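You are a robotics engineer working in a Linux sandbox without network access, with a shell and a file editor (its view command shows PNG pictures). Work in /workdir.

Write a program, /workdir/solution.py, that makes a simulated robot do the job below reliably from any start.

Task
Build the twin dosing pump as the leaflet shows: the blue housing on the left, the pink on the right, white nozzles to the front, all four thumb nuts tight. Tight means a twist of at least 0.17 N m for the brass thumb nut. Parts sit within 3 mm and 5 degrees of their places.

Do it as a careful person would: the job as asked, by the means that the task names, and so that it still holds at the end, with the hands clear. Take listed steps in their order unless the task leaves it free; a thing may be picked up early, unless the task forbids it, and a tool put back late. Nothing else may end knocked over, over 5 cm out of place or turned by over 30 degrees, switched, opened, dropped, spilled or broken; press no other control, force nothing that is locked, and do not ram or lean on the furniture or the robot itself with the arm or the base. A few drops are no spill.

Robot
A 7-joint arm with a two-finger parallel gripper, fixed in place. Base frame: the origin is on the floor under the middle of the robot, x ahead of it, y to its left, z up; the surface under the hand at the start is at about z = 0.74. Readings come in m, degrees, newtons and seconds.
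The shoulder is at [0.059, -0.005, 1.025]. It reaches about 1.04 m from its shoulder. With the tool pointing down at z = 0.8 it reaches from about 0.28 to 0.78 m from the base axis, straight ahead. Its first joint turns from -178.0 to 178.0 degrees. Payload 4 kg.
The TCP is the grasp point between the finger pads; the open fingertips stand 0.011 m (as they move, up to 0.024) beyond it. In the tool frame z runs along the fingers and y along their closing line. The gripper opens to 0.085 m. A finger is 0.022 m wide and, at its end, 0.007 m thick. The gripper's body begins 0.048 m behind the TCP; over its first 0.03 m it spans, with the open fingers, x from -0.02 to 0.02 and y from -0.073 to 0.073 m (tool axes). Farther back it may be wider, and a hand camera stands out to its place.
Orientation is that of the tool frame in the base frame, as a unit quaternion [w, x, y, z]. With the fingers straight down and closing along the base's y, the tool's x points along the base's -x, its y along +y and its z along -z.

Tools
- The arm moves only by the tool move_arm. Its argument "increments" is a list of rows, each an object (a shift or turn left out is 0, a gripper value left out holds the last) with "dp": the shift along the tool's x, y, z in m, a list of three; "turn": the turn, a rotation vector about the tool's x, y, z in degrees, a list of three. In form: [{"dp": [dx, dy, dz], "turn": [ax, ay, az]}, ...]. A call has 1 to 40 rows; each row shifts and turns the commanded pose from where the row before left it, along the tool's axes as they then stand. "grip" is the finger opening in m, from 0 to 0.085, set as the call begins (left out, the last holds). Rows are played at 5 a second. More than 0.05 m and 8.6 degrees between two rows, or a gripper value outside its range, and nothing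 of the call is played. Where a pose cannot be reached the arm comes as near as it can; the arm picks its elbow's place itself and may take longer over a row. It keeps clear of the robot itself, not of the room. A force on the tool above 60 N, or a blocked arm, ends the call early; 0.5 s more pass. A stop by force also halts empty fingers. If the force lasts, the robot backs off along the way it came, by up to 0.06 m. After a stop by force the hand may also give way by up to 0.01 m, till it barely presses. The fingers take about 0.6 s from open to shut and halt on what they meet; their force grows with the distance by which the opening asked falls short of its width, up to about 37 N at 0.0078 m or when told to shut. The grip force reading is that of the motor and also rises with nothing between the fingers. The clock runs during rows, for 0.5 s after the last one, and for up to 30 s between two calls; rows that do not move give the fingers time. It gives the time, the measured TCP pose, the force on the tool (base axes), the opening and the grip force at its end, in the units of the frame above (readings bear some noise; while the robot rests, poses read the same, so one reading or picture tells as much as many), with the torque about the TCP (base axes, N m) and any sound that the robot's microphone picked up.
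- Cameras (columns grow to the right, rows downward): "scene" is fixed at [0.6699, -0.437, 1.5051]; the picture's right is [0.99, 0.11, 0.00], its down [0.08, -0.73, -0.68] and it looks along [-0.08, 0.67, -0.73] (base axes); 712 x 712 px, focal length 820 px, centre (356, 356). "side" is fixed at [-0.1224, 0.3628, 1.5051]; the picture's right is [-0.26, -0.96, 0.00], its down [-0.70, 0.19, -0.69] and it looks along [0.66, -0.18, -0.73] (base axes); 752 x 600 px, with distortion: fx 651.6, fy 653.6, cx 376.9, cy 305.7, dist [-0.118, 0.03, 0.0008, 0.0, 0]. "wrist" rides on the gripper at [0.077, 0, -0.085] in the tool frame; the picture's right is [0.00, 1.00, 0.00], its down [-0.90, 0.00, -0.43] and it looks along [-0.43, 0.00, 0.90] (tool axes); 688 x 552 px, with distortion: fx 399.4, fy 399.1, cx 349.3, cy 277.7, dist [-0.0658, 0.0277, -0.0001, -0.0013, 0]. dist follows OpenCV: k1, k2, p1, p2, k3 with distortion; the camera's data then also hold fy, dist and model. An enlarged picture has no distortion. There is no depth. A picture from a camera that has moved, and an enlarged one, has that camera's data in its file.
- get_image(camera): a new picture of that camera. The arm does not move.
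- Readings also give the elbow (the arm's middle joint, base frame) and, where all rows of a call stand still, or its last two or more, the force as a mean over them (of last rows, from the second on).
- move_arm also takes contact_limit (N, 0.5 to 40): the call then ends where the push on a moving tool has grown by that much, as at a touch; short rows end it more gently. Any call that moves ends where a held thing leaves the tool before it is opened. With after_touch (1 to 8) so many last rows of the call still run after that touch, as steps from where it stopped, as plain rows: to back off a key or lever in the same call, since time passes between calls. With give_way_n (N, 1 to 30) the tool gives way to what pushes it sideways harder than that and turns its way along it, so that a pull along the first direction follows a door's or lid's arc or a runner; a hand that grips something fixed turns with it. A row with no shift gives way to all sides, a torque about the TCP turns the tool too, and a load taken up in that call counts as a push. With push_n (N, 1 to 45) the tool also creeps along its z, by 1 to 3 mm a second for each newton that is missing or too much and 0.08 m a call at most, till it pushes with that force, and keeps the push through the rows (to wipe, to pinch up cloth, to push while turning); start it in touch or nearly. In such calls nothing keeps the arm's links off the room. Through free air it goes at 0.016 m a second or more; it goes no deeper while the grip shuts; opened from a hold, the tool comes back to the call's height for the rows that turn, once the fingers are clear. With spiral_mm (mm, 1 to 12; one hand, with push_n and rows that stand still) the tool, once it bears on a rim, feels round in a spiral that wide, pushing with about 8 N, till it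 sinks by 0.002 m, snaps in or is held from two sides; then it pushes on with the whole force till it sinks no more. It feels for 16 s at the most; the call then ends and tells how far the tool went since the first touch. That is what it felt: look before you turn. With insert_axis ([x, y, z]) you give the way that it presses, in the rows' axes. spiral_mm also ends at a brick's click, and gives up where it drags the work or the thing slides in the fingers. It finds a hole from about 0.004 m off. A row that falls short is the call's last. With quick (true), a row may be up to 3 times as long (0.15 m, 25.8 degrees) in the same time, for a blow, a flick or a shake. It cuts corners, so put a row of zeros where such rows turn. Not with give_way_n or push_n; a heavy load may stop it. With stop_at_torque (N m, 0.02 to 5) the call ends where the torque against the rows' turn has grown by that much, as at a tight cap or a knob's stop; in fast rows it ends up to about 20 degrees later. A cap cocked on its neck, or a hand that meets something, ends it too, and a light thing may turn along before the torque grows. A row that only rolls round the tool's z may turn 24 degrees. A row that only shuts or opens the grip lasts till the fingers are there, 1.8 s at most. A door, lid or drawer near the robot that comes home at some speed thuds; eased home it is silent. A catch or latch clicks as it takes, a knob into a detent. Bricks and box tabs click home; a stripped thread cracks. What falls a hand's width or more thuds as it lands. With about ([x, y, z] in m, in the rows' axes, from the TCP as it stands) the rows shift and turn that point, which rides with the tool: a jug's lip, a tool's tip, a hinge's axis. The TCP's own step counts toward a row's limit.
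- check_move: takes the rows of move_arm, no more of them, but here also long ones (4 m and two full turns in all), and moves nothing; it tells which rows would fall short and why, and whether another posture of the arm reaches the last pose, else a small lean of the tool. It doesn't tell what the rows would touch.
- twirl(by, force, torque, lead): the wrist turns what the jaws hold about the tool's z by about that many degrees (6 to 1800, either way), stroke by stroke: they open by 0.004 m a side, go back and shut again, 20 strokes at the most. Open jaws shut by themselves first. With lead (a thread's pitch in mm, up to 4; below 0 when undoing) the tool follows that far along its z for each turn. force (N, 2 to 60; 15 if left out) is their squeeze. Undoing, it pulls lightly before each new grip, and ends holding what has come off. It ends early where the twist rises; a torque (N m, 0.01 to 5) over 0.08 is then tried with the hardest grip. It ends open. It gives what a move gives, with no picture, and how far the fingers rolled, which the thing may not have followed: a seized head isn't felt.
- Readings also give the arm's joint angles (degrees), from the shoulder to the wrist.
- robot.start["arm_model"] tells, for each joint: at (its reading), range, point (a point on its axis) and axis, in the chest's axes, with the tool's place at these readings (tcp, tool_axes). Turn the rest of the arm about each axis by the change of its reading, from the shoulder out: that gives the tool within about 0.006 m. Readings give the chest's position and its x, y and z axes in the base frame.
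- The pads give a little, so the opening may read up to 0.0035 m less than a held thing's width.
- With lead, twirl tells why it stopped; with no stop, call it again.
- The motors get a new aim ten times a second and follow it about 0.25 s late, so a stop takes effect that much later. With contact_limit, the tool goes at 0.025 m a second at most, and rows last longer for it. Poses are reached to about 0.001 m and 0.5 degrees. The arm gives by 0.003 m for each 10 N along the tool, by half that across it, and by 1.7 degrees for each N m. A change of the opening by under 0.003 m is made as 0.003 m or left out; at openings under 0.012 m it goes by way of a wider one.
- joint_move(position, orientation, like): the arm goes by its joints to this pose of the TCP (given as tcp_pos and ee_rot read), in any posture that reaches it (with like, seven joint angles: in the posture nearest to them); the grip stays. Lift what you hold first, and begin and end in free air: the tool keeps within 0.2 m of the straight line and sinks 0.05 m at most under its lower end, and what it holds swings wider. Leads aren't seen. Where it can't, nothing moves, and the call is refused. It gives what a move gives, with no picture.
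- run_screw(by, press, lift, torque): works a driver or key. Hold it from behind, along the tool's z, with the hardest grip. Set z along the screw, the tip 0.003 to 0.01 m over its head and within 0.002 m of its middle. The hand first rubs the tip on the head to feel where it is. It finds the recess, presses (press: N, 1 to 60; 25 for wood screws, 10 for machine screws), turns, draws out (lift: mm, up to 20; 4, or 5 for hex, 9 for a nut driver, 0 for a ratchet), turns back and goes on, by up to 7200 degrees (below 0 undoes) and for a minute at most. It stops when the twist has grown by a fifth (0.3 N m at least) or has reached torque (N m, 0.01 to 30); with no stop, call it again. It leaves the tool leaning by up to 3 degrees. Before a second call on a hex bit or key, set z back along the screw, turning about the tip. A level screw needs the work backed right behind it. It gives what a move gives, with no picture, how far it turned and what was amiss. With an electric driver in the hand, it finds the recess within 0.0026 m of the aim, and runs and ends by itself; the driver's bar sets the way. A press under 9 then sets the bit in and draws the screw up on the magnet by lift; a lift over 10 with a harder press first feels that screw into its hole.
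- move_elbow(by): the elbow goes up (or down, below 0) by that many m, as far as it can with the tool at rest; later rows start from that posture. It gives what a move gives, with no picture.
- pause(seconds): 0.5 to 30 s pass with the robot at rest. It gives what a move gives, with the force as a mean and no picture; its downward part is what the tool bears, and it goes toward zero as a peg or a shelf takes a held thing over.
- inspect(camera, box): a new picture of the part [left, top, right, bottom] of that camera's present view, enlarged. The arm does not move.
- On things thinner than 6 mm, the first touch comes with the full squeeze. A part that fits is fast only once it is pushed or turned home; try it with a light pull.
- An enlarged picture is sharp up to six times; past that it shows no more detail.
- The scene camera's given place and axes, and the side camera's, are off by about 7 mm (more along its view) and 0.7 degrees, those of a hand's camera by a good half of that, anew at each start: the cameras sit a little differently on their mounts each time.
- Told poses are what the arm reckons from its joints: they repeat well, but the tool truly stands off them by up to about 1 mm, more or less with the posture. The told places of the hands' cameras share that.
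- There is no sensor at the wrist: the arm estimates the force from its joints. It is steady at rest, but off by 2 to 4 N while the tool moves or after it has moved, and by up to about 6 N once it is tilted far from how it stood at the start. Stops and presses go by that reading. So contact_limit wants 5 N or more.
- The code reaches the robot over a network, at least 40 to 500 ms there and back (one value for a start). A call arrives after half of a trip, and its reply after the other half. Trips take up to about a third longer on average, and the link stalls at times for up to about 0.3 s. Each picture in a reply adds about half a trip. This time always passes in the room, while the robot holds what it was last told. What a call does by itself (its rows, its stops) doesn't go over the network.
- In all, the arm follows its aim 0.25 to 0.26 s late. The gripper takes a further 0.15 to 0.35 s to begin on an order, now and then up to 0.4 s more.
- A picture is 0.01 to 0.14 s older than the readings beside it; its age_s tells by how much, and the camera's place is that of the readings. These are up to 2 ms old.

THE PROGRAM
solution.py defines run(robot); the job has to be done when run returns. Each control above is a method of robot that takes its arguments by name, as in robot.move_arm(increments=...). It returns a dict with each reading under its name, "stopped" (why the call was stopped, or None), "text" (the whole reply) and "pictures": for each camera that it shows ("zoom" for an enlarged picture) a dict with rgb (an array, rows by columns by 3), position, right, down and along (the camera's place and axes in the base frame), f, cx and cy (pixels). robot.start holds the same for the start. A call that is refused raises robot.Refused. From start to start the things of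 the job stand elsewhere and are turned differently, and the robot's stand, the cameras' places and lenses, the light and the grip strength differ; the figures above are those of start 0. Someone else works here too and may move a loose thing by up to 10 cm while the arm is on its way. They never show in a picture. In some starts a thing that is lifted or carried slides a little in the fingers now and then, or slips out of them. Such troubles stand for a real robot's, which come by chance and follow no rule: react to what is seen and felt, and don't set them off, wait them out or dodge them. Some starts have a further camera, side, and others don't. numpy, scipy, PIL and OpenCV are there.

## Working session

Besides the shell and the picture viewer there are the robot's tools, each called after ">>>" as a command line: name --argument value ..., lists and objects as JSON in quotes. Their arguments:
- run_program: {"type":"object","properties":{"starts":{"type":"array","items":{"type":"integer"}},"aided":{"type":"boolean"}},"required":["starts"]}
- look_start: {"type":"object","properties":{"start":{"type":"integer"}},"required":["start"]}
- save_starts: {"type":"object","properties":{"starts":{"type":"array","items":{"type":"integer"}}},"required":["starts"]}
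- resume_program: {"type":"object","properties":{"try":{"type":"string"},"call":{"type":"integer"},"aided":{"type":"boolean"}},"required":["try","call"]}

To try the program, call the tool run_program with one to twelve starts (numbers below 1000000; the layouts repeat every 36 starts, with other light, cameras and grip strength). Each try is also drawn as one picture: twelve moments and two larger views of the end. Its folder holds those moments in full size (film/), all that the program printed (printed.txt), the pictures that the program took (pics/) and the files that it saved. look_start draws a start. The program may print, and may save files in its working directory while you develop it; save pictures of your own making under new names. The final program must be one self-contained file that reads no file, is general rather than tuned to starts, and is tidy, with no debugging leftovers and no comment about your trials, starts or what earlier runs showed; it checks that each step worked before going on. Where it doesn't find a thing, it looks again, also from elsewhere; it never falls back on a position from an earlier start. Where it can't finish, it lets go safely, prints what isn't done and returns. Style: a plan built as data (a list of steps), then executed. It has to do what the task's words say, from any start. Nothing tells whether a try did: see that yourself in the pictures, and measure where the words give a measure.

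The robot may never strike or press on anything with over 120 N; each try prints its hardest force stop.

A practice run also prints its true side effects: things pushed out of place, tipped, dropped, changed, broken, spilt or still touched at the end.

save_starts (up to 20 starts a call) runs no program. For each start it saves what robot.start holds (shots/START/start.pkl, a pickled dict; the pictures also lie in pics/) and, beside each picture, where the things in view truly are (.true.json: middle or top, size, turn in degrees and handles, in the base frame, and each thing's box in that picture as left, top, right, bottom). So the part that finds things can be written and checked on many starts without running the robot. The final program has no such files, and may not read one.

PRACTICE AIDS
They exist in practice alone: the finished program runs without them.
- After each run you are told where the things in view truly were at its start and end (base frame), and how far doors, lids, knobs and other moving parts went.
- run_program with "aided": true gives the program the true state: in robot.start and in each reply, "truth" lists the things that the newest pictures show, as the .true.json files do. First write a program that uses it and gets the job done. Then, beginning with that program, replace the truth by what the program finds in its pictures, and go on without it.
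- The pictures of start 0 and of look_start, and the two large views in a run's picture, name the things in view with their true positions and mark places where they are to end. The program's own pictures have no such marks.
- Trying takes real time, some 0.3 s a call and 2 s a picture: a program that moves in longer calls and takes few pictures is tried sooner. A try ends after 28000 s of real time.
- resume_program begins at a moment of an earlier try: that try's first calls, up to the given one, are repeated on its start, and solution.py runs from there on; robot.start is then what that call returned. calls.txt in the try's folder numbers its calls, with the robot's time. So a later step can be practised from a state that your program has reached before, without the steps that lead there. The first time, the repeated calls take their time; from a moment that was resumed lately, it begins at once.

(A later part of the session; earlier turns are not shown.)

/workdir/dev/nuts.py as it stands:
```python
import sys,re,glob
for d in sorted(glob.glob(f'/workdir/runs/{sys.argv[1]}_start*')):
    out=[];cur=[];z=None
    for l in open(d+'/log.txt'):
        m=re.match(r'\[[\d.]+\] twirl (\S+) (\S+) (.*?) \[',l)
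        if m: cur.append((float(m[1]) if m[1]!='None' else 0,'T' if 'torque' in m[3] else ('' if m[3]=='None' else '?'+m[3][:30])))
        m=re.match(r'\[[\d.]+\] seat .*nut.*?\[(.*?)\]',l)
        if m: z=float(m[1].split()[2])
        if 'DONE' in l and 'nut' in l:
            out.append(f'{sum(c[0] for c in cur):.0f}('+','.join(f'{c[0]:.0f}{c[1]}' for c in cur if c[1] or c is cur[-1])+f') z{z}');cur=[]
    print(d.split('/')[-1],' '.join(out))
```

>>> run_program --starts '[108,109,110,112,114,116,117,118,120,121,122,123]'

```text
start 108: the program ran to its end; ended at 1754 s after 752 calls; force stops 0; side effects: none; picture: runs/030_start108/film.png
truly, at the start (base frame, m): pump drive middle [0.572, 0.247, 0.796], turned -135.0 degrees; rotor middle [0.414, 0.315, 0.759], turned -45.0 degrees; roller middle [0.277, 0.316, 0.748], turned 174.0 degrees; roller middle [0.27, 0.44, 0.752], turned -44.0 degrees; roller middle [0.45, 0.413, 0.752], turned -30.0 degrees; roller middle [0.33, 0.546, 0.748], turned -117.0 degrees; roller cage middle [0.474, 0.375, 0.751], turned -45.0 degrees; blue pump housing middle [0.515, 0.451, 0.775], turned -45.0 degrees; rotor middle [0.701, 0.023, 0.759], turned -41.0 degrees; roller middle [0.851, 0.064, 0.752], turned 50.0 degrees; roller middle [0.839, 0.002, 0.752], turned 137.0 degrees; roller middle [0.663, -0.066, 0.748], turned 108.0 degrees; roller middle [0.748, -0.011, 0.752], turned 23.0 degrees; roller cage middle [0.757, 0.087, 0.751], turned -41.0 degrees; pink pump housing middle [0.831, 0.134, 0.775], turned -41.0 degrees; brass thumb nut middle [0.407, 0.477, 0.75], turned -45.0 degrees
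truly, at the end (base frame, m): pump drive middle [0.572, 0.247, 0.796], turned -135.0 degrees; rotor middle [0.612, 0.286, 0.812], turned -44.0 degrees; roller middle [0.545, 0.22, 0.813], turned 138.0 degrees; roller middle [0.599, 0.273, 0.813], turned -112.0 degrees; roller middle [0.52, 0.22, 0.813], turned 132.0 degrees; roller cage middle [0.612, 0.286, 0.828], turned -44.0 degrees; blue pump housing middle [0.608, 0.29, 0.824], turned -135.0 degrees; rotor middle [0.533, 0.208, 0.812], turned 46.0 degrees; roller middle [0.625, 0.299, 0.813], turned 108.0 degrees; roller middle [0.546, 0.195, 0.813], turned 136.0 degrees; roller middle [0.52, 0.194, 0.813], turned 75.0 degrees; roller middle [0.625, 0.274, 0.813], turned 72.0 degrees; roller cage middle [0.533, 0.207, 0.828], turned -44.0 degrees; pink pump housing middle [0.529, 0.211, 0.824], turned -135.0 degrees; brass thumb nut middle [0.612, 0.246, 0.848], turned 2.0 degrees; brass thumb nut middle [0.611, 0.327, 0.848], turned -35.0 degrees

start 109: the program ran to its end; ended at 1809 s after 769 calls; force stops 0; side effects: none; picture: runs/030_start109/film.png
truly, at the start (base frame, m): pump drive middle [0.473, 0.079, 0.796], turned -178.0 degrees; rotor middle [0.465, 0.28, 0.759], turned -90.0 degrees; roller middle [0.665, 0.457, 0.752], turned -58.0 degrees; roller middle [0.405, 0.499, 0.748], turned 7.0 degrees; roller middle [0.5, 0.48, 0.752], turned 83.0 degrees; roller middle [0.406, 0.426, 0.748], turned -116.0 degrees; roller cage middle [0.55, 0.28, 0.751], turned -90.0 degrees; blue pump housing middle [0.633, 0.305, 0.775], turned -90.0 degrees; rotor middle [0.465, -0.117, 0.759], turned -89.0 degrees; roller middle [0.354, -0.216, 0.748], turned 102.0 degrees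; roller middle [0.352, -0.296, 0.748], turned 151.0 degrees; roller middle [0.389, -0.289, 0.748], turned 29.0 degrees; roller middle [0.679, -0.296, 0.752], turned 60.0 degrees; roller cage middle [0.55, -0.115, 0.751], turned -89.0 degrees; pink pump housing middle [0.634, -0.138, 0.775], turned -89.0 degrees; brass thumb nut middle [0.575, 0.4, 0.75], turned -90.0 degrees
truly, at the end (base frame, m): pump drive middle [0.473, 0.079, 0.796], turned -178.0 degrees; rotor middle [0.529, 0.08, 0.812], turned -88.0 degrees; roller middle [0.417, 0.094, 0.813], turned -51.0 degrees; roller middle [0.436, 0.077, 0.813], turned -37.0 degrees; roller middle [0.529, 0.098, 0.813], turned -65.0 degrees; roller cage middle [0.418, 0.076, 0.828], turned -88.0 degrees; blue pump housing middle [0.529, 0.086, 0.824], turned -178.0 degrees; rotor middle [0.417, 0.076, 0.812], turned -88.0 degrees; roller middle [0.512, 0.079, 0.813], turned -122.0 degrees; roller middle [0.4, 0.075, 0.813], turned -74.0 degrees; roller middle [0.53, 0.062, 0.813], turned 112.0 degrees; roller middle [0.418, 0.059, 0.813], turned -167.0 degrees; roller cage middle [0.53, 0.08, 0.828], turned -88.0 degrees; pink pump housing middle [0.417, 0.081, 0.824], turned -178.0 degrees; brass thumb nut middle [0.556, 0.11, 0.848], turned -88.0 degrees; brass thumb nut middle [0.444, 0.106, 0.848], turned 21.0 degrees

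start 110: the program ran to its end; ended at 1722 s after 774 calls; force stops 0; side effects: none; picture: runs/030_start110/film.png
truly, at the start (base frame, m): pump drive middle [0.471, 0.177, 0.796], turned 38.0 degrees; rotor middle [0.384, 0.282, 0.759], turned -43.0 degrees; roller middle [0.324, 0.488, 0.752], turned 80.0 degrees; roller middle [0.22, 0.299, 0.748], turned 52.0 degrees; roller middle [0.274, 0.458, 0.752], turned 57.0 degrees; roller middle [0.258, 0.373, 0.752], turned 86.0 degrees; roller cage middle [0.441, 0.344, 0.751], turned -43.0 degrees; blue pump housing middle [0.48, 0.422, 0.775], turned -43.0 degrees; rotor middle [0.64, 0.011, 0.759], turned -43.0 degrees; roller middle [0.68, -0.17, 0.748], turned -156.0 degrees; roller middle [0.815, -0.041, 0.752], turned 50.0 degrees; roller middle [0.894, 0.052, 0.752], turned -137.0 degrees; roller middle [0.652, -0.14, 0.748], turned 98.0 degrees; roller cage middle [0.698, 0.073, 0.751], turned -43.0 degrees; pink pump housing middle [0.773, 0.116, 0.775], turned -43.0 degrees; brass thumb nut middle [0.37, 0.444, 0.75], turned -43.0 degrees
truly, at the end (base frame, m): pump drive middle [0.471, 0.177, 0.796], turned 38.0 degrees; rotor middle [0.426, 0.142, 0.812], turned -53.0 degrees; roller middle [0.53, 0.221, 0.813], turned -98.0 degrees; roller middle [0.44, 0.153, 0.813], turned -59.0 degrees; roller middle [0.415, 0.156, 0.813], turned -89.0 degrees; roller middle [0.412, 0.132, 0.813], turned -28.0 degrees; roller cage middle [0.426, 0.143, 0.828], turned -53.0 degrees; blue pump housing middle [0.429, 0.139, 0.824], turned 37.0 degrees; rotor middle [0.515, 0.211, 0.812], turned 35.0 degrees; roller middle [0.525, 0.196, 0.813], turned -149.0 degrees; roller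 middle [0.5, 0.201, 0.813], turned -20.0 degrees; roller middle [0.504, 0.225, 0.813], turned 174.0 degrees; roller middle [0.437, 0.128, 0.813], turned 170.0 degrees; roller cage middle [0.514, 0.211, 0.828], turned -55.0 degrees; pink pump housing middle [0.518, 0.207, 0.824], turned 37.0 degrees; brass thumb nut middle [0.421, 0.102, 0.848], turned -52.0 degrees

start 112: the program ran to its end; ended at 1904 s after 774 calls; force stops 0; side effects: none; picture: runs/030_start112/film.png
truly, at the start (base frame, m): pump drive middle [0.551, 0.24, 0.796], turned 70.0 degrees; rotor middle [0.354, 0.323, 0.759], turned -47.0 degrees; roller middle [0.248, 0.488, 0.752], turned -142.0 degrees; roller middle [0.22, 0.457, 0.752], turned 144.0 degrees; roller middle [0.299, 0.484, 0.752], turned 153.0 degrees; roller middle [0.3, 0.545, 0.752], turned -117.0 degrees; roller cage middle [0.416, 0.381, 0.751], turned -47.0 degrees; blue pump housing middle [0.46, 0.456, 0.775], turned -47.0 degrees; rotor middle [0.661, 0.067, 0.759], turned -45.0 degrees; roller middle [0.723, -0.128, 0.748], turned 146.0 degrees; roller middle [0.747, -0.075, 0.752], turned 23.0 degrees; roller middle [0.767, -0.045, 0.752], turned 148.0 degrees; roller middle [0.92, 0.098, 0.752], turned -25.0 degrees; roller cage middle [0.721, 0.127, 0.751], turned -45.0 degrees; pink pump housing middle [0.798, 0.168, 0.775], turned -45.0 degrees; brass thumb nut middle [0.343, 0.498, 0.75], turned -128.0 degrees
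truly, at the end (base frame, m): pump drive middle [0.551, 0.24, 0.796], turned 70.0 degrees; rotor middle [0.571, 0.292, 0.812], turned -20.0 degrees; roller middle [0.565, 0.275, 0.813], turned 48.0 degrees; roller middle [0.554, 0.298, 0.813], turned 43.0 degrees; roller middle [0.515, 0.194, 0.813], turned 131.0 degrees; roller middle [0.577, 0.309, 0.813], turned -28.0 degrees; roller cage middle [0.57, 0.292, 0.828], turned -20.0 degrees; blue pump housing middle [0.537, 0.186, 0.824], turned 70.0 degrees; rotor middle [0.532, 0.188, 0.812], turned -110.0 degrees; roller middle [0.549, 0.182, 0.813], turned 61.0 degrees; roller middle [0.526, 0.171, 0.813], turned -25.0 degrees; roller middle [0.538, 0.205, 0.813], turned 127.0 degrees; roller middle [0.587, 0.286, 0.813], turned -147.0 degrees; roller cage middle [0.532, 0.188, 0.828], turned -20.0 degrees; pink pump housing middle [0.575, 0.291, 0.824], turned 70.0 degrees; brass thumb nut middle [0.515, 0.224, 0.848], turned -80.0 degrees

start 114: the program ran to its end; ended at 1738 s after 770 calls; force stops 0; side effects: none; picture: runs/030_start114/film.png
truly, at the start (base frame, m): pump drive middle [0.501, 0.222, 0.796], turned -160.0 degrees; rotor middle [0.333, 0.376, 0.759], turned -44.0 degrees; roller middle [0.409, 0.577, 0.752], turned 120.0 degrees; roller middle [0.337, 0.46, 0.752], turned -134.0 degrees; roller middle [0.215, 0.519, 0.752], turned -99.0 degrees; roller middle [0.361, 0.617, 0.752], turned 67.0 degrees; roller cage middle [0.392, 0.437, 0.751], turned -44.0 degrees; blue pump housing middle [0.431, 0.515, 0.775], turned -44.0 degrees; rotor middle [0.626, 0.102, 0.759], turned -45.0 degrees; roller middle [0.759, -0.021, 0.752], turned 121.0 degrees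; roller middle [0.782, 0.054, 0.752], turned -62.0 degrees; roller middle [0.606, 0.005, 0.748], turned -115.0 degrees; roller middle [0.827, 0.061, 0.752], turned -92.0 degrees; roller cage middle [0.686, 0.162, 0.751], turned -45.0 degrees; pink pump housing middle [0.762, 0.204, 0.775], turned -45.0 degrees; brass thumb nut middle [0.322, 0.538, 0.75], turned -44.0 degrees
truly, at the end (base frame, m): pump drive middle [0.501, 0.222, 0.796], turned -160.0 degrees; rotor middle [0.448, 0.202, 0.812], turned -70.0 degrees; roller middle [0.431, 0.196, 0.813], turned -83.0 degrees; roller middle [0.454, 0.185, 0.813], turned 167.0 degrees; roller middle [0.442, 0.219, 0.813], turned 35.0 degrees; roller cage middle [0.448, 0.202, 0.828], turned -69.0 degrees; blue pump housing middle [0.552, 0.245, 0.824], turned -160.0 degrees; rotor middle [0.554, 0.24, 0.812], turned 20.0 degrees; roller middle [0.56, 0.223, 0.813], turned 111.0 degrees; roller middle [0.571, 0.246, 0.813], turned 47.0 degrees; roller middle [0.537, 0.234, 0.813], turned -5.0 degrees; roller middle [0.548, 0.257, 0.813], turned -80.0 degrees; roller cage middle [0.554, 0.24, 0.828], turned -70.0 degrees; pink pump housing middle [0.447, 0.207, 0.824], turned -161.0 degrees; brass thumb nut middle [0.465, 0.239, 0.848], turned -56.0 degrees; brass thumb nut middle [0.431, 0.166, 0.848], turned -159.0 degrees

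start 116: the program ran to its end; ended at 1605 s after 730 calls; force stops 0; side effects: none; picture: runs/030_start116/film.png
truly, at the start (base frame, m): pump drive middle [0.401, -0.265, 0.796], turned 157.0 degrees; rotor middle [0.415, -0.07, 0.759], turned -90.0 degrees; roller middle [0.316, -0.002, 0.748], turned -43.0 degrees; roller middle [0.449, 0.077, 0.752], turned 3.0 degrees; roller middle [0.506, 0.113, 0.752], turned -38.0 degrees; roller middle [0.393, 0.094, 0.752], turned 180.0 degrees; roller cage middle [0.5, -0.07, 0.751], turned -90.0 degrees; blue pump housing middle [0.583, -0.045, 0.775], turned -90.0 degrees; rotor middle [0.448, -0.433, 0.759], turned -98.0 degrees; roller middle [0.559, -0.636, 0.752], turned -34.0 degrees; roller middle [0.301, -0.566, 0.748], turned 59.0 degrees; roller middle [0.35, -0.589, 0.748], turned -122.0 degrees; roller middle [0.338, -0.517, 0.748], turned 129.0 degrees; roller cage middle [0.532, -0.445, 0.751], turned -98.0 degrees; pink pump housing middle [0.611, -0.48, 0.775], turned -98.0 degrees; brass thumb nut middle [0.525, 0.05, 0.75], turned -90.0 degrees
truly, at the end (base frame, m): pump drive middle [0.401, -0.265, 0.796], turned 157.0 degrees; rotor middle [0.349, -0.244, 0.812], turned -113.0 degrees; roller middle [0.459, -0.271, 0.813], turned -75.0 degrees; roller middle [0.332, -0.237, 0.813], turned -121.0 degrees; roller middle [0.342, -0.26, 0.813], turned -165.0 degrees; roller middle [0.366, -0.25, 0.813], turned 36.0 degrees; roller cage middle [0.349, -0.244, 0.828], turned -113.0 degrees; blue pump housing middle [0.454, -0.283, 0.824], turned 156.0 degrees; rotor middle [0.452, -0.288, 0.812], turned -24.0 degrees; roller middle [0.356, -0.227, 0.813], turned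 46.0 degrees; roller middle [0.445, -0.304, 0.813], turned 91.0 degrees; roller middle [0.469, -0.295, 0.813], turned 154.0 degrees; roller middle [0.435, -0.28, 0.813], turned 115.0 degrees; roller cage middle [0.452, -0.288, 0.828], turned -114.0 degrees; pink pump housing middle [0.351, -0.239, 0.824], turned 156.0 degrees; brass thumb nut middle [0.387, -0.228, 0.848], turned -111.0 degrees

start 117: the program ran to its end; ended at 1913 s after 754 calls; force stops 0; side effects: none; picture: runs/030_start117/film.png
truly, at the start (base frame, m): pump drive middle [0.439, -0.273, 0.796], turned -115.0 degrees; rotor middle [0.423, -0.068, 0.759], turned -89.0 degrees; roller middle [0.389, 0.1, 0.752], turned 106.0 degrees; roller middle [0.431, 0.113, 0.752], turned -30.0 degrees; roller middle [0.579, 0.102, 0.752], turned -56.0 degrees; roller middle [0.329, 0.061, 0.748], turned -128.0 degrees; roller cage middle [0.508, -0.067, 0.751], turned -89.0 degrees; blue pump housing middle [0.591, -0.041, 0.775], turned -89.0 degrees; rotor middle [0.415, -0.47, 0.759], turned -90.0 degrees; roller middle [0.298, -0.593, 0.748], turned -42.0 degrees; roller middle [0.34, -0.612, 0.748], turned -3.0 degrees; roller middle [0.516, -0.631, 0.752], turned -45.0 degrees; roller middle [0.422, -0.626, 0.752], turned -118.0 degrees; roller cage middle [0.5, -0.47, 0.751], turned -90.0 degrees; pink pump housing middle [0.583, -0.495, 0.775], turned -90.0 degrees; brass thumb nut middle [0.531, 0.053, 0.75], turned -89.0 degrees
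truly, at the end (base frame, m): pump drive middle [0.439, -0.273, 0.796], turned -115.0 degrees; rotor middle [0.462, -0.222, 0.812], turned -115.0 degrees; roller middle [0.47, -0.206, 0.813], turned 72.0 degrees; roller middle [0.399, -0.317, 0.813], turned -60.0 degrees; roller middle [0.478, -0.23, 0.813], turned -142.0 degrees; roller middle [0.455, -0.238, 0.813], turned -172.0 degrees; roller cage middle [0.462, -0.222, 0.828], turned -116.0 degrees; blue pump housing middle [0.458, -0.22, 0.824], turned -115.0 degrees; rotor middle [0.415, -0.324, 0.812], turned -114.0 degrees; roller middle [0.446, -0.214, 0.813], turned -98.0 degrees; roller middle [0.408, -0.341, 0.813], turned 1.0 degrees; roller middle [0.422, -0.308, 0.813], turned -94.0 degrees; roller cage middle [0.415, -0.324, 0.828], turned -113.0 degrees; pink pump housing middle [0.41, -0.323, 0.824], turned -115.0 degrees; brass thumb nut middle [0.448, -0.184, 0.848], turned -87.0 degrees; brass thumb nut middle [0.429, -0.362, 0.848], turned 125.0 degrees

start 118: the program ran to its end; ended at 1783 s after 772 calls; force stops 0; side effects: none; picture: runs/030_start118/film.png
truly, at the start (base frame, m): pump drive middle [0.385, -0.224, 0.796], turned -63.0 degrees; rotor middle [0.365, -0.02, 0.759], turned -90.0 degrees; roller middle [0.356, 0.159, 0.752], turned -46.0 degrees; roller middle [0.555, 0.163, 0.752], turned 121.0 degrees; roller middle [0.488, 0.159, 0.752], turned -101.0 degrees; roller middle [0.418, 0.03, 0.752], turned 79.0 degrees; roller cage middle [0.45, -0.02, 0.751], turned -90.0 degrees; blue pump housing middle [0.533, 0.005, 0.775], turned -90.0 degrees; rotor middle [0.365, -0.42, 0.759], turned -90.0 degrees; roller middle [0.274, -0.451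, 0.748], turned -50.0 degrees; roller middle [0.351, -0.569, 0.752], turned -36.0 degrees; roller middle [0.574, -0.592, 0.752], turned -155.0 degrees; roller middle [0.249, -0.499, 0.748], turned -140.0 degrees; roller cage middle [0.45, -0.42, 0.751], turned -90.0 degrees; pink pump housing middle [0.533, -0.445, 0.775], turned -90.0 degrees; brass thumb nut middle [0.501, 0.106, 0.75], turned -177.0 degrees
truly, at the end (base frame, m): pump drive middle [0.385, -0.224, 0.796], turned -63.0 degrees; rotor middle [0.36, -0.174, 0.812], turned -152.0 degrees; roller middle [0.376, -0.167, 0.813], turned -141.0 degrees; roller middle [0.393, -0.282, 0.813], turned -22.0 degrees; roller middle [0.426, -0.266, 0.813], turned 161.0 degrees; roller middle [0.368, -0.191, 0.813], turned 107.0 degrees; roller cage middle [0.36, -0.175, 0.828], turned -153.0 degrees; blue pump housing middle [0.355, -0.177, 0.824], turned -63.0 degrees; rotor middle [0.41, -0.274, 0.812], turned -64.0 degrees; roller middle [0.351, -0.159, 0.813], turned 49.0 degrees; roller middle [0.417, -0.29, 0.813], turned 48.0 degrees; roller middle [0.402, -0.258, 0.813], turned 108.0 degrees; roller middle [0.344, -0.183, 0.813], turned -140.0 degrees; roller cage middle [0.41, -0.274, 0.828], turned -64.0 degrees; pink pump housing middle [0.405, -0.277, 0.824], turned -64.0 degrees; brass thumb nut middle [0.321, -0.162, 0.848], turned 145.0 degrees

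start 120: the program ran to its end; ended at 1604 s after 771 calls; force stops 0; side effects: none; picture: runs/030_start120/film.png
truly, at the start (base frame, m): pump drive middle [0.443, -0.189, 0.796], turned -17.0 degrees; rotor middle [0.411, 0.036, 0.759], turned -92.0 degrees; roller middle [0.491, 0.091, 0.752], turned -85.0 degrees; roller middle [0.559, 0.186, 0.752], turned -112.0 degrees; roller middle [0.477, 0.19, 0.752], turned -23.0 degrees; roller middle [0.557, 0.228, 0.752], turned 84.0 degrees; roller cage middle [0.496, 0.032, 0.751], turned -92.0 degrees; blue pump housing middle [0.58, 0.054, 0.775], turned -92.0 degrees; rotor middle [0.414, -0.361, 0.759], turned -87.0 degrees; roller middle [0.365, -0.539, 0.748], turned 69.0 degrees; roller middle [0.441, -0.409, 0.752], turned 152.0 degrees; roller middle [0.317, -0.402, 0.748], turned 75.0 degrees; roller middle [0.39, -0.415, 0.752], turned 146.0 degrees; roller cage middle [0.499, -0.356, 0.751], turned -87.0 degrees; pink pump housing middle [0.583, -0.377, 0.775], turned -87.0 degrees; brass thumb nut middle [0.525, 0.151, 0.75], turned -92.0 degrees
truly, at the end (base frame, m): pump drive middle [0.442, -0.189, 0.796], turned -17.0 degrees; rotor middle [0.496, -0.205, 0.812], turned -107.0 degrees; roller middle [0.384, -0.19, 0.813], turned -146.0 degrees; roller middle [0.501, -0.188, 0.813], turned -161.0 degrees; roller middle [0.479, -0.2, 0.813], turned -158.0 degrees; roller middle [0.491, -0.222, 0.813], turned 92.0 degrees; roller cage middle [0.496, -0.206, 0.828], turned -107.0 degrees; blue pump housing middle [0.387, -0.177, 0.824], turned -17.0 degrees; rotor middle [0.389, -0.173, 0.812], turned -16.0 degrees; roller middle [0.513, -0.21, 0.813], turned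 -159.0 degrees; roller middle [0.407, -0.178, 0.813], turned 90.0 degrees; roller middle [0.372, -0.168, 0.813], turned 57.0 degrees; roller middle [0.394, -0.156, 0.813], turned 139.0 degrees; roller cage middle [0.389, -0.174, 0.828], turned -106.0 degrees; pink pump housing middle [0.495, -0.21, 0.824], turned -17.0 degrees; brass thumb nut middle [0.424, -0.154, 0.848], turned -50.0 degrees

start 121: the program ran to its end; ended at 1726 s after 770 calls; force stops 0; side effects: none; picture: runs/030_start121/film.png
truly, at the start (base frame, m): pump drive middle [0.438, 0.287, 0.796], turned 6.0 degrees; rotor middle [0.308, 0.421, 0.759], turned -45.0 degrees; roller middle [0.249, 0.544, 0.752], turned -55.0 degrees; roller middle [0.272, 0.457, 0.752], turned 40.0 degrees; roller middle [0.184, 0.422, 0.748], turned -142.0 degrees; roller middle [0.195, 0.477, 0.752], turned -82.0 degrees; roller cage middle [0.368, 0.481, 0.751], turned -45.0 degrees; blue pump housing middle [0.409, 0.557, 0.775], turned -45.0 degrees; rotor middle [0.59, 0.138, 0.759], turned -45.0 degrees; roller middle [0.699, 0.09, 0.752], turned 141.0 degrees; roller middle [0.803, 0.098, 0.752], turned 82.0 degrees; roller middle [0.701, 0.016, 0.752], turned -113.0 degrees; roller middle [0.609, -0.021, 0.748], turned 148.0 degrees; roller cage middle [0.651, 0.198, 0.751], turned -45.0 degrees; pink pump housing middle [0.727, 0.239, 0.775], turned -45.0 degrees; brass thumb nut middle [0.301, 0.583, 0.75], turned -45.0 degrees
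truly, at the end (base frame, m): pump drive middle [0.439, 0.287, 0.796], turned 6.0 degrees; rotor middle [0.383, 0.281, 0.812], turned -85.0 degrees; roller middle [0.385, 0.263, 0.813], turned -104.0 degrees; roller middle [0.401, 0.282, 0.813], turned 77.0 degrees; roller middle [0.366, 0.279, 0.813], turned -123.0 degrees; roller middle [0.381, 0.298, 0.813], turned 10.0 degrees; roller cage middle [0.384, 0.28, 0.828], turned -85.0 degrees; blue pump housing middle [0.384, 0.276, 0.824], turned 6.0 degrees; rotor middle [0.494, 0.293, 0.812], turned 6.0 degrees; roller middle [0.512, 0.295, 0.813], turned -138.0 degrees; roller middle [0.497, 0.275, 0.813], turned 58.0 degrees; roller middle [0.493, 0.311, 0.813], turned -104.0 degrees; roller middle [0.477, 0.291, 0.813], turned -116.0 degrees; roller cage middle [0.495, 0.292, 0.828], turned 6.0 degrees; pink pump housing middle [0.494, 0.287, 0.825], turned 6.0 degrees; brass thumb nut middle [0.358, 0.249, 0.848], turned -46.0 degrees
Stopped: the drive is not where it was. Not done: back thumb nut on the right

start 122: the program ran to its end; ended at 1811 s after 804 calls; force stops 0; side effects: none; picture: runs/030_start122/film.png
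truly, at the start (base frame, m): pump drive middle [0.459, -0.216, 0.796], turned -5.0 degrees; rotor middle [0.415, -0.02, 0.759], turned -90.0 degrees; roller middle [0.316, 0.068, 0.748], turned -41.0 degrees; roller middle [0.329, 0.012, 0.748], turned 9.0 degrees; roller middle [0.404, 0.159, 0.752], turned 14.0 degrees; roller middle [0.596, 0.163, 0.752], turned -175.0 degrees; roller cage middle [0.5, -0.02, 0.751], turned -90.0 degrees; blue pump housing middle [0.583, 0.005, 0.775], turned -90.0 degrees; rotor middle [0.415, -0.42, 0.759], turned -90.0 degrees; roller middle [0.303, -0.5, 0.748], turned -170.0 degrees; roller middle [0.322, -0.562, 0.748], turned 75.0 degrees; roller middle [0.35, -0.466, 0.748], turned 47.0 degrees; roller middle [0.604, -0.587, 0.752], turned -47.0 degrees; roller cage middle [0.5, -0.42, 0.751], turned -90.0 degrees; pink pump housing middle [0.583, -0.445, 0.775], turned -90.0 degrees; brass thumb nut middle [0.525, 0.1, 0.75], turned -90.0 degrees
truly, at the end (base frame, m): pump drive middle [0.459, -0.217, 0.796], turned -5.0 degrees; rotor middle [0.403, -0.212, 0.812], turned -98.0 degrees; roller middle [0.386, -0.209, 0.813], turned -150.0 degrees; roller middle [0.406, -0.194, 0.813], turned 4.0 degrees; roller middle [0.513, -0.239, 0.813], turned -38.0 degrees; roller middle [0.516, -0.204, 0.813], turned 109.0 degrees; roller cage middle [0.404, -0.212, 0.828], turned -98.0 degrees; blue pump housing middle [0.403, -0.217, 0.824], turned -5.0 degrees; rotor middle [0.515, -0.222, 0.812], turned -5.0 degrees; roller middle [0.4, -0.23, 0.813], turned -100.0 degrees; roller middle [0.497, -0.221, 0.813], turned 42.0 degrees; roller middle [0.421, -0.215, 0.813], turned -35.0 degrees; roller middle [0.533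, -0.223, 0.813], turned 59.0 degrees; roller cage middle [0.515, -0.222, 0.828], turned -95.0 degrees; pink pump housing middle [0.515, -0.226, 0.824], turned -5.0 degrees; brass thumb nut middle [0.434, -0.186, 0.848], turned -45.0 degrees

start 123: the program ran to its end; ended at 1812 s after 788 calls; force stops 0; side effects: none; picture: runs/030_start123/film.png
truly, at the start (base frame, m): pump drive middle [0.452, 0.26, 0.796], turned 21.0 degrees; rotor middle [0.272, 0.385, 0.759], turned -45.0 degrees; roller middle [0.163, 0.554, 0.752], turned 42.0 degrees; roller middle [0.16, 0.369, 0.748], turned -11.0 degrees; roller middle [0.135, 0.525, 0.752], turned 80.0 degrees; roller middle [0.19, 0.539, 0.752], turned -33.0 degrees; roller cage middle [0.332, 0.445, 0.751], turned -45.0 degrees; blue pump housing middle [0.374, 0.522, 0.775], turned -45.0 degrees; rotor middle [0.56, 0.106, 0.759], turned -44.0 degrees; roller middle [0.534, -0.029, 0.748], turned -22.0 degrees; roller middle [0.668, 0.005, 0.752], turned -72.0 degrees; roller middle [0.714, 0.004, 0.752], turned -110.0 degrees; roller middle [0.573, -0.046, 0.748], turned -118.0 degrees; roller cage middle [0.619, 0.167, 0.751], turned -44.0 degrees; pink pump housing middle [0.694, 0.21, 0.775], turned -44.0 degrees; brass thumb nut middle [0.265, 0.548, 0.75], turned -45.0 degrees
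truly, at the end (base frame, m): pump drive middle [0.452, 0.26, 0.796], turned 21.0 degrees; rotor middle [0.4, 0.241, 0.812], turned -71.0 degrees; roller middle [0.498, 0.297, 0.813], turned -146.0 degrees; roller middle [0.417, 0.247, 0.813], turned 21.0 degrees; roller middle [0.511, 0.263, 0.813], turned 63.0 degrees; roller middle [0.393, 0.258, 0.813], turned -140.0 degrees; roller cage middle [0.399, 0.241, 0.828], turned -71.0 degrees; blue pump housing middle [0.401, 0.236, 0.824], turned 20.0 degrees; rotor middle [0.504, 0.28, 0.812], turned 20.0 degrees; roller middle [0.383, 0.235, 0.813], turned 85.0 degrees; roller middle [0.522, 0.287, 0.813], turned 35.0 degrees; roller middle [0.488, 0.274, 0.813], turned 12.0 degrees; roller middle [0.405, 0.224, 0.813], turned -73.0 degrees; roller cage middle [0.504, 0.28, 0.828], turned -70.0 degrees; pink pump housing middle [0.507, 0.275, 0.824], turned 20.0 degrees; brass thumb nut middle [0.383, 0.204, 0.848], turned -88.0 degrees
```

```bash
cd /workdir/runs; for d in 030_start*; do echo "== $d $(grep -c ' DONE' $d/log.txt) done"; grep -E "RETRY|DROP|SHIFTED|WORKED IN|RUNFAIL|UNWOUND|BUG|RETRIEVED" $d/log.txt | cut -c1-150 | head -14; done; cd ../dev; python3 nuts.py 030 | tail -20
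```

```text
== 030_start108 18 done
== 030_start109 18 done
[10.3] UNWOUND [118.4, -47.2, 77.8, 92.0, 46.1, 97.4, 141.7] [-8.6, 18.7, 1.5, 70.2, -0.5, 91.0, 0.5]
[126.9] RETRY Trouble the rotor is not where it was
== 030_start110 18 done
== 030_start112 18 done
[428.6] UNWOUND [61.7, 62.9, 76.5, 74.7, -42.0, 84.5, -88.4] [21.8, 18.8, 1.5, 70.0, -0.5, 91.3, 0.7]
[915.9] WORKED IN -1.76 None
== 030_start114 18 done
[265.4] RETRY Trouble the roller is not where it was
[728.0] UNWOUND [72.8, 53.3, 82.2, 95.3, -46.8, 82.3, -99.2] [30.7, 18.7, 4.6, 70.3, -1.5, 91.1, 1.6]
== 030_start116 18 done
== 030_start117 18 done
[394.6] RETRY Trouble the roller is not where it was
== 030_start118 18 done
[156.4] RETRY Trouble the rotor is not where it was
[1505.7] RUNFAIL [-0.14  0.21  0.67 -0.1   0.05 -0.12] [-44.9, 68.3, 13.3, 34.2, -12.5, 78.3, 2.6] -1.5898764671557046 [ 0.   77.51] stopped in row 5:
[1505.7] RETRY Trouble a move was stopped: stopped in row 5: the held thing left the tool; the commanded pose is now the measured one
[1509.1] DROP thumb nut [ 525.82 -518.94  782.41]
[1536.1] retrieve RETRIEVED back thumb nut on the right  cpu 14.7
== 030_start120 18 done
== 030_start121 17 done
[1603.7] RETRY Trouble the drive is not where it was
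[1611.1] RETRY Trouble the drive is not where it was
[1631.8] RETRY Trouble the drive is not where it was
[1639.3] RETRY Trouble the drive is not where it was
[1656.5] RETRY Trouble the drive is not where it was
[1673.7] RETRY Trouble the drive is not where it was
[1692.5] RETRY Trouble the drive is not where it was
[1699.9] RETRY Trouble the drive is not where it was
== 030_start122 18 done
[214.0] RETRY Trouble the roller is not where it was
== 030_start123 18 done
[759.7] RUNFAIL [273.34 -58.85   8.17  -0.01  -0.65 -94.03] [25.9, 53.2, 40.0, 54.8, -31.3, 80.8, 37.7] 98.97773704454005 [ 0.13 49.61] stopped in row
[759.7] RETRY Trouble a move was stopped: stopped in row 7: the held thing left the tool; the commanded pose is now the measured one
[761.9] DROP thumb nut [677.29 113.52 889.47]
[791.2] retrieve RETRIEVED front thumb nut on the left  cpu 16.1
[1076.5] WORKED IN -1.33 stopped in row 3: it sank and bears again, or is held from two sides; the commanded pose is now the measured one
030_start108 2183(222T,11T) z1.68 2137(156T,31T) z1.71 2212(251T,11T) z1.73 2176(209T,17T) z1.71
030_start109 2194(227T,17T) z1.73 2203(160T,1T,2T) z1.77 2200(248T,2T) z1.45 2193(222T,21T) z1.5
030_start110 2215(247T,18T) z1.24 2168(216T,2T) z1.53 2191(239T,2T) z1.22 2341(209T,2T,90) z1.17
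030_start112 2194(227T,17T) z1.3 2135(184T,1T) z1.55 2195(234T,11T) z1.32 2148(196T,2T) z1.47
030_start114 2180(219T,11T) z1.35 2177(210T,17T) z1.43 2191(239T,2T) z1.42 2167(206T,11T) z1.36
030_start116 2193(226T,17T) z1.48 2158(191T,17T) z1.23 2219(248T,21T) z1.38 2164(206T,8T) z1.25
030_start117 2184(223T,11T) z1.7 2117(166T,1T) z1.53 2216(264T,2T) z1.38 2156(184T,22T) z1.25
030_start118 2215(254T,11T) z1.06 2158(206T,2T) z1.33 2190(223T,17T) z0.97 2161(200T,11T) z1.54
030_start120 2224(247T,27T) z1.18 2157(206T,1T) z1.53 2176(215T,11T) z1.31 2156(195T,11T) z1.58
030_start121 2216(248T,18T) z1.45 2161(200T,11T) z1.44 2191(239T,2T) z1.28
030_start122 2214(247T,17T) z1.29 2117(166T,1T) z1.84 2221(240T,31T) z1.58 2126(175T,1T) z1.74
030_start123 2208(247T,11T) z1.38 2152(200T,2T) z1.27 2225(246T,29T) z0.92 2164(203T,11T) z1.46
```

View /workdir/runs/030_start121/film.png

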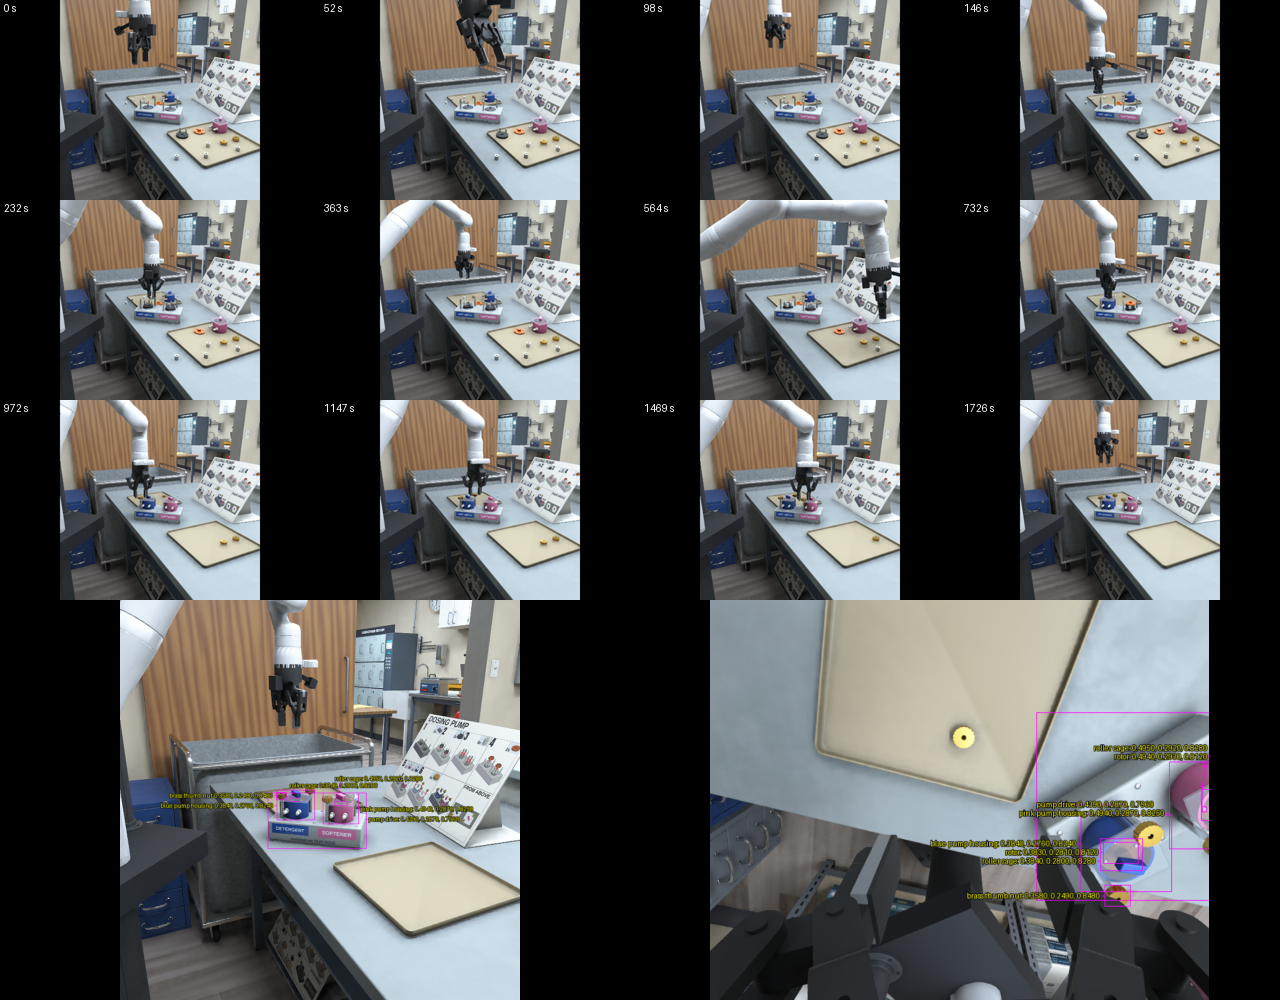

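```bash
cd /workdir/runs/030_start121 && grep -E "follow_drive|find_drive" log.txt | cut -c1-150 | tail -50; grep -A12 "^\[1594\|^\[1598\|^\[160" log.txt | head -40 | cut -c1-170
```

```text
[0.0]   fit1 find_drive shape [ 0.31  0.46 -0.69  0.01 -0.11 -0.08] 0.68/288 [439.  287.9 741.1] 5.7
[46.5]   fit14 follow_drive drive [-0.04 -0.37  0.15  0.    0.   -0.06] 0.45/238 [438.  286.4 740. ] 6.0
[46.5]   fit15 follow_drive shape [-0.01 -0.01  0.03  0.    0.    0.01] 0.46/236 [438.  286.4 740. ] 6.1
[145.0]   fit58 follow_drive drive [-0.27  0.44 -0.29 -0.    0.    0.21] 0.95/256 [437.7 286.8 739.5] 6.3
[187.5]   fit65 follow_drive drive [ 0.02 -0.17 -0.33 -0.01 -0.   -0.06] 0.82/316 [437.7 286.7 739.5] 6.2
[228.5]   fit72 follow_drive drive [ 0.04 -0.1  -0.08  0.   -0.01 -0.06] 0.86/242 [437.8 286.6 739.8] 6.1
[271.6]   fit80 follow_drive drive [-0.06 -0.01 -0.07  0.01 -0.01  0.03] 0.73/243 [437.7 286.6 739.8] 6.2
[335.3]   fit88 follow_drive drive [ 0.21  0.01  0.01  0.02 -0.01 -0.03] 0.65/281 [437.9 286.6 739.8] 6.1
[393.8]   fit96 follow_drive drive [-0.18  0.12 -0.31 -0.   -0.    0.06] 0.76/176 [437.7 286.7 739.5] 6.2
[436.2]   fit104 follow_drive drive [ 0.19 -0.16 -0.38 -0.   -0.01 -0.08] 0.75/233 [437.9 286.5 739.4] 6.1
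[481.8]   fit113 follow_drive drive [-0.2   0.22  0.04 -0.   -0.02 -0.02] 0.71/280 [437.7 286.7 739.9] 6.1
[535.5]   fit121 follow_drive drive [-0.06 -0.18 -0.55 -0.01 -0.    0.05] 0.83/182 [437.7 286.6 739.3] 6.1
[595.7]   fit129 follow_drive drive [ 0.23  0.42  0.03  0.01 -0.   -0.01] 0.84/179 [437.9 287.  739.9] 6.1
[637.8]   fit137 follow_drive drive [-0.12 -0.44 -0.13 -0.01 -0.01  0.01] 0.85/172 [437.8 286.5 739.7] 6.1
[679.2]   fit145 follow_drive drive [ 0.08  0.06 -0.22  0.    0.    0.07] 0.77/161 [437.9 286.6 739.6] 6.2
[720.4]   fit153 follow_drive drive [-0.02  0.18 -0.05 -0.    0.   -0.11] 0.74/35 [437.8 286.8 739.8] 6.1
[764.5]   fit160 follow_drive drive [ 0.11 -0.16  0.09  0.    0.    0.12] 0.58/103 [437.9 286.6 739.9] 6.2
[810.0]   fit167 follow_drive drive [-0.08 -0.19 -0.12 -0.   -0.   -0.12] 0.78/96 [437.9 286.4 739.7] 6.1
[1058.3]   fit183 follow_drive drive [-0.19  0.05  0.03 -0.   -0.    0.03] 0.75/72 [437.7 286.5 739.9] 6.1
[1307.8]   fit199 follow_drive drive [ 0.36  0.24 -0.04 -0.    0.   -0.03] 0.78/72 [438.  286.7 739.8] 6.1
[1592.5]   fit219 follow_drive drive [ 0.05 -0.42  0.05  0.    0.   -0.16] 0.48/48 [438.1 286.3 739.9] 5.9
[1592.5]   fit220 follow_drive shape [-0.29 -0.07 -0.24 -0.   -0.    0.04] 0.26/576 [437.8 286.2 739.6] 6.0
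[1603.7]   fit221 find_drive shape [ 0.18 -0.51  0.   -0.21 -0.15 -0.09] 0.49/534 [438.8 284.4 738.4] 5.6
[1611.1]   fit223 follow_drive drive [ 0.07  0.08 -0.   -0.    0.    0.02] 0.12/48 [438.9 284.5 739.8] 5.6
[1611.1]   fit224 follow_drive shape [ 0.25 -0.14  0.9  -0.    0.    0.3 ] 0.12/629 [439.1 284.3 740.7] 5.9
[1611.1]   fit225 find_drive shape [-0.22 -0.04  0.15 -0.04  0.15 -0.07] 0.47/470 [434.6 285.4 737.6] 5.5
[1620.0]   fit227 follow_drive drive [ 0.85  0.37  0.   -0.    0.   -0.  ] 0.15/48 [435.4 285.7 739.8] 5.5
[1620.0]   fit228 follow_drive shape [ 0.97 -0.14  0.04 -0.   -0.    0.73] 0.15/495 [436.4 285.6 739.9] 6.2
[1631.8]   fit229 find_drive shape [-0.13 -0.5   0.13 -0.23  0.01 -0.13] 0.49/534 [438.9 284.5 738.3] 5.6
[1639.3]   fit231 follow_drive drive [ 1.69  0.7  -0.05 -0.    0.   -0.02] 0.31/48 [440.6 285.2 739.8] 5.5
[1639.3]   fit232 follow_drive shape [ 0.1   1.22  1.19  0.   -0.   -0.37] 0.23/529 [440.7 286.4 741. ] 5.2
[1639.3]   fit233 find_drive shape [ 0.1  -0.49  0.27 -0.26 -0.08 -0.02] 0.46/433 [438.6 283.9 739.8] -174.7
[1647.3]   fit235 follow_drive drive [ 0.63  0.24 -0.03 -0.    0.   -0.01] 0.21/48 [439.2 284.2 739.8] 5.3
[1647.3]   fit236 follow_drive shape [ 0.93 -0.94  0.66 -0.   -0.    0.84] 0.18/327 [440.1 283.2 740.5] 6.2
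[1656.5]   fit237 find_drive shape [ 0.41 -0.61 -0.4  -0.16 -0.22 -0.08] 0.49/529 [438.8 284.4 738.3] 5.6
[1663.8]   fit239 follow_drive drive [ 0.82  0.73 -0.06 -0.    0.    0.13] 0.19/48 [439.6 285.1 739.8] 5.7
[1663.8]   fit240 follow_drive shape [-0.14  0.38  0.16 -0.   -0.   -0.28] 0.13/502 [439.4 285.5 739.9] 5.4
[1673.7]   fit241 find_drive shape [ 0.13 -0.66  0.26 -0.34 -0.13 -0.14] 0.47/529 [438.7 284.6 738.2] 5.5
[1681.2]   fit243 follow_drive drive [ 0.68  0.    0.02  0.    0.   -0.11] 0.06/48 [439.4 284.6 739.8] 5.4
[1681.2]   fit244 follow_drive shape [-0.35 -0.67 -1.26  0.   -0.   -0.01] 0.08/589 [439.1 283.9 738.6] 5.4
[1692.5]   fit245 find_drive shape [ 0.3  -0.51 -0.14 -0.2  -0.22 -0.05] 0.48/530 [438.4 284.5 738.1] 5.5
[1699.9]   fit247 follow_drive drive [ 1.03  0.08  0.   -0.    0.   -0.13] 0.17/48 [439.5 284.5 739.8] 5.4
[1699.9]   fit248 follow_drive shape [-1.07  0.75 -0.4  -0.01  0.01 -0.81] 0.24/627 [438.4 285.3 739.4] 4.6
[1699.9]   fit249 find_drive shape [-0.19  0.04  0.14 -0.    0.16 -0.1 ] 0.50/469 [435.  284.9 737.6] 5.4
[160.0]   fit60 follow_part shape [ 0.36  0.4   0.1  -0.02 -0.04  0.13] 0.84/194 [382.4 281.1 796.6] 6.4
[160.0] seat left rotor [0.36 0.4  0.1  0.   0.   0.13]
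[160.0] do left rotor DONE joints [32.3, 30.3, -12.3, 105.6, 8.9, 45.0, -12.6] [ 0.21 44.46] cpu 1.7
[160.0] hold rotor twist -15 tilt 0 rel [ 0.    0.   22.34] w 50 cost 0.3 cpu 0.2
[164.9]   fit61 look_at rotor [-0.37 -0.28 -0.33  0.03 -0.03 -0.03] 0.90/216 [590.  138.2 743.5] 45.0
[164.9] hold rotor twist -15 tilt 0 rel [ 0.    0.   22.34] w 50 cost 0.3 cpu 0.2
[172.6] feel left 0.5 [0.2, 0.7, -0.3]  cpu 0.0
[172.6]   fit62 look_at rotor [-0.44 -0.16 -0.08  0.01 -0.01  0.  ] 0.90/217 [589.5 138.  743.7] 45.0
[174.8] feel left 0.7 [-0.1, 0.3, -0.3]  cpu 0.0
[178.6] feel left 0.5 [0.5, 1.5, 0.2]  cpu 0.0
[181.6] set_grip 0 -> 49.9 33.7 N [0.5, 1.5, 0.4] cpu 0.0
[183.4]   fit63 locate_held rotor [ 0.24 -0.2   0.02 -0.08  0.09 -0.03] 0.84/180 [589.8 138.  773.6] 45.0
[187.5]   fit64 locate_held rotor [-0.07 -0.01  0.09  0.03 -0.14  0.12] 0.80/181 [462.9 255.8 875.2] 96.1
[187.5]   fit65 follow_drive drive [ 0.02 -0.17 -0.33 -0.01 -0.   -0.06] 0.82/316 [437.7 286.7 739.5] 6.2
[191.2]   fit66 locate_held rotor [-0.   -0.    0.02  0.02  0.04 -0.03] 0.84/180 [493.5 293.  815. ] 96.1
[196.3] feel left 1.7 [-0.3, -0.1, 3.2]  cpu 0.0
--
[1603.7]   fit221 find_drive shape [ 0.18 -0.51  0.   -0.21 -0.15 -0.09] 0.49/534 [438.8 284.4 738.4] 5.6
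[1603.7] TROUBLE in do the drive is not where it was
[1603.7] RETRY Trouble the drive is not where it was
[1611.1]   fit222 locate_held thumb nut [-0.05 -0.02  0.04  0.03 -0.05  0.01] 0.92/88 [523.2 282.1 875.6] 95.4
[1611.1]   fit223 follow_drive drive [ 0.07  0.08 -0.   -0.    0.    0.02] 0.12/48 [438.9 284.5 739.8] 5.6
[1611.1]   fit224 follow_drive shape [ 0.25 -0.14  0.9  -0.    0.    0.3 ] 0.12/629 [439.1 284.3 740.7] 5.9
[1611.1]   fit225 find_drive shape [-0.22 -0.04  0.15 -0.04  0.15 -0.07] 0.47/470 [434.6 285.4 737.6] 5.5
[1611.1] TROUBLE in do the drive is not where it was
[1611.1] RETRY Trouble the drive is not where it was
[1620.0]   fit226 locate_held thumb nut [ 0.07  0.02 -0.06 -0.03  0.08 -0.02] 0.99/88 [551.8 305.2 875.2] 155.3
[1620.0]   fit227 follow_drive drive [ 0.85  0.37  0.   -0.    0.   -0.  ] 0.15/48 [435.4 285.7 739.8] 5.5
[1620.0]   fit228 follow_drive shape [ 0.97 -0.14  0.04 -0.   -0.    0.73] 0.15/495 [436.4 285.6 739.9] 6.2
[1631.8]   fit229 find_drive shape [-0.13 -0.5   0.13 -0.23  0.01 -0.13] 0.49/534 [438.9 284.5 738.3] 5.6
[1631.8] TROUBLE in do the drive is not where it was
[1631.8] RETRY Trouble the drive is not where it was
```

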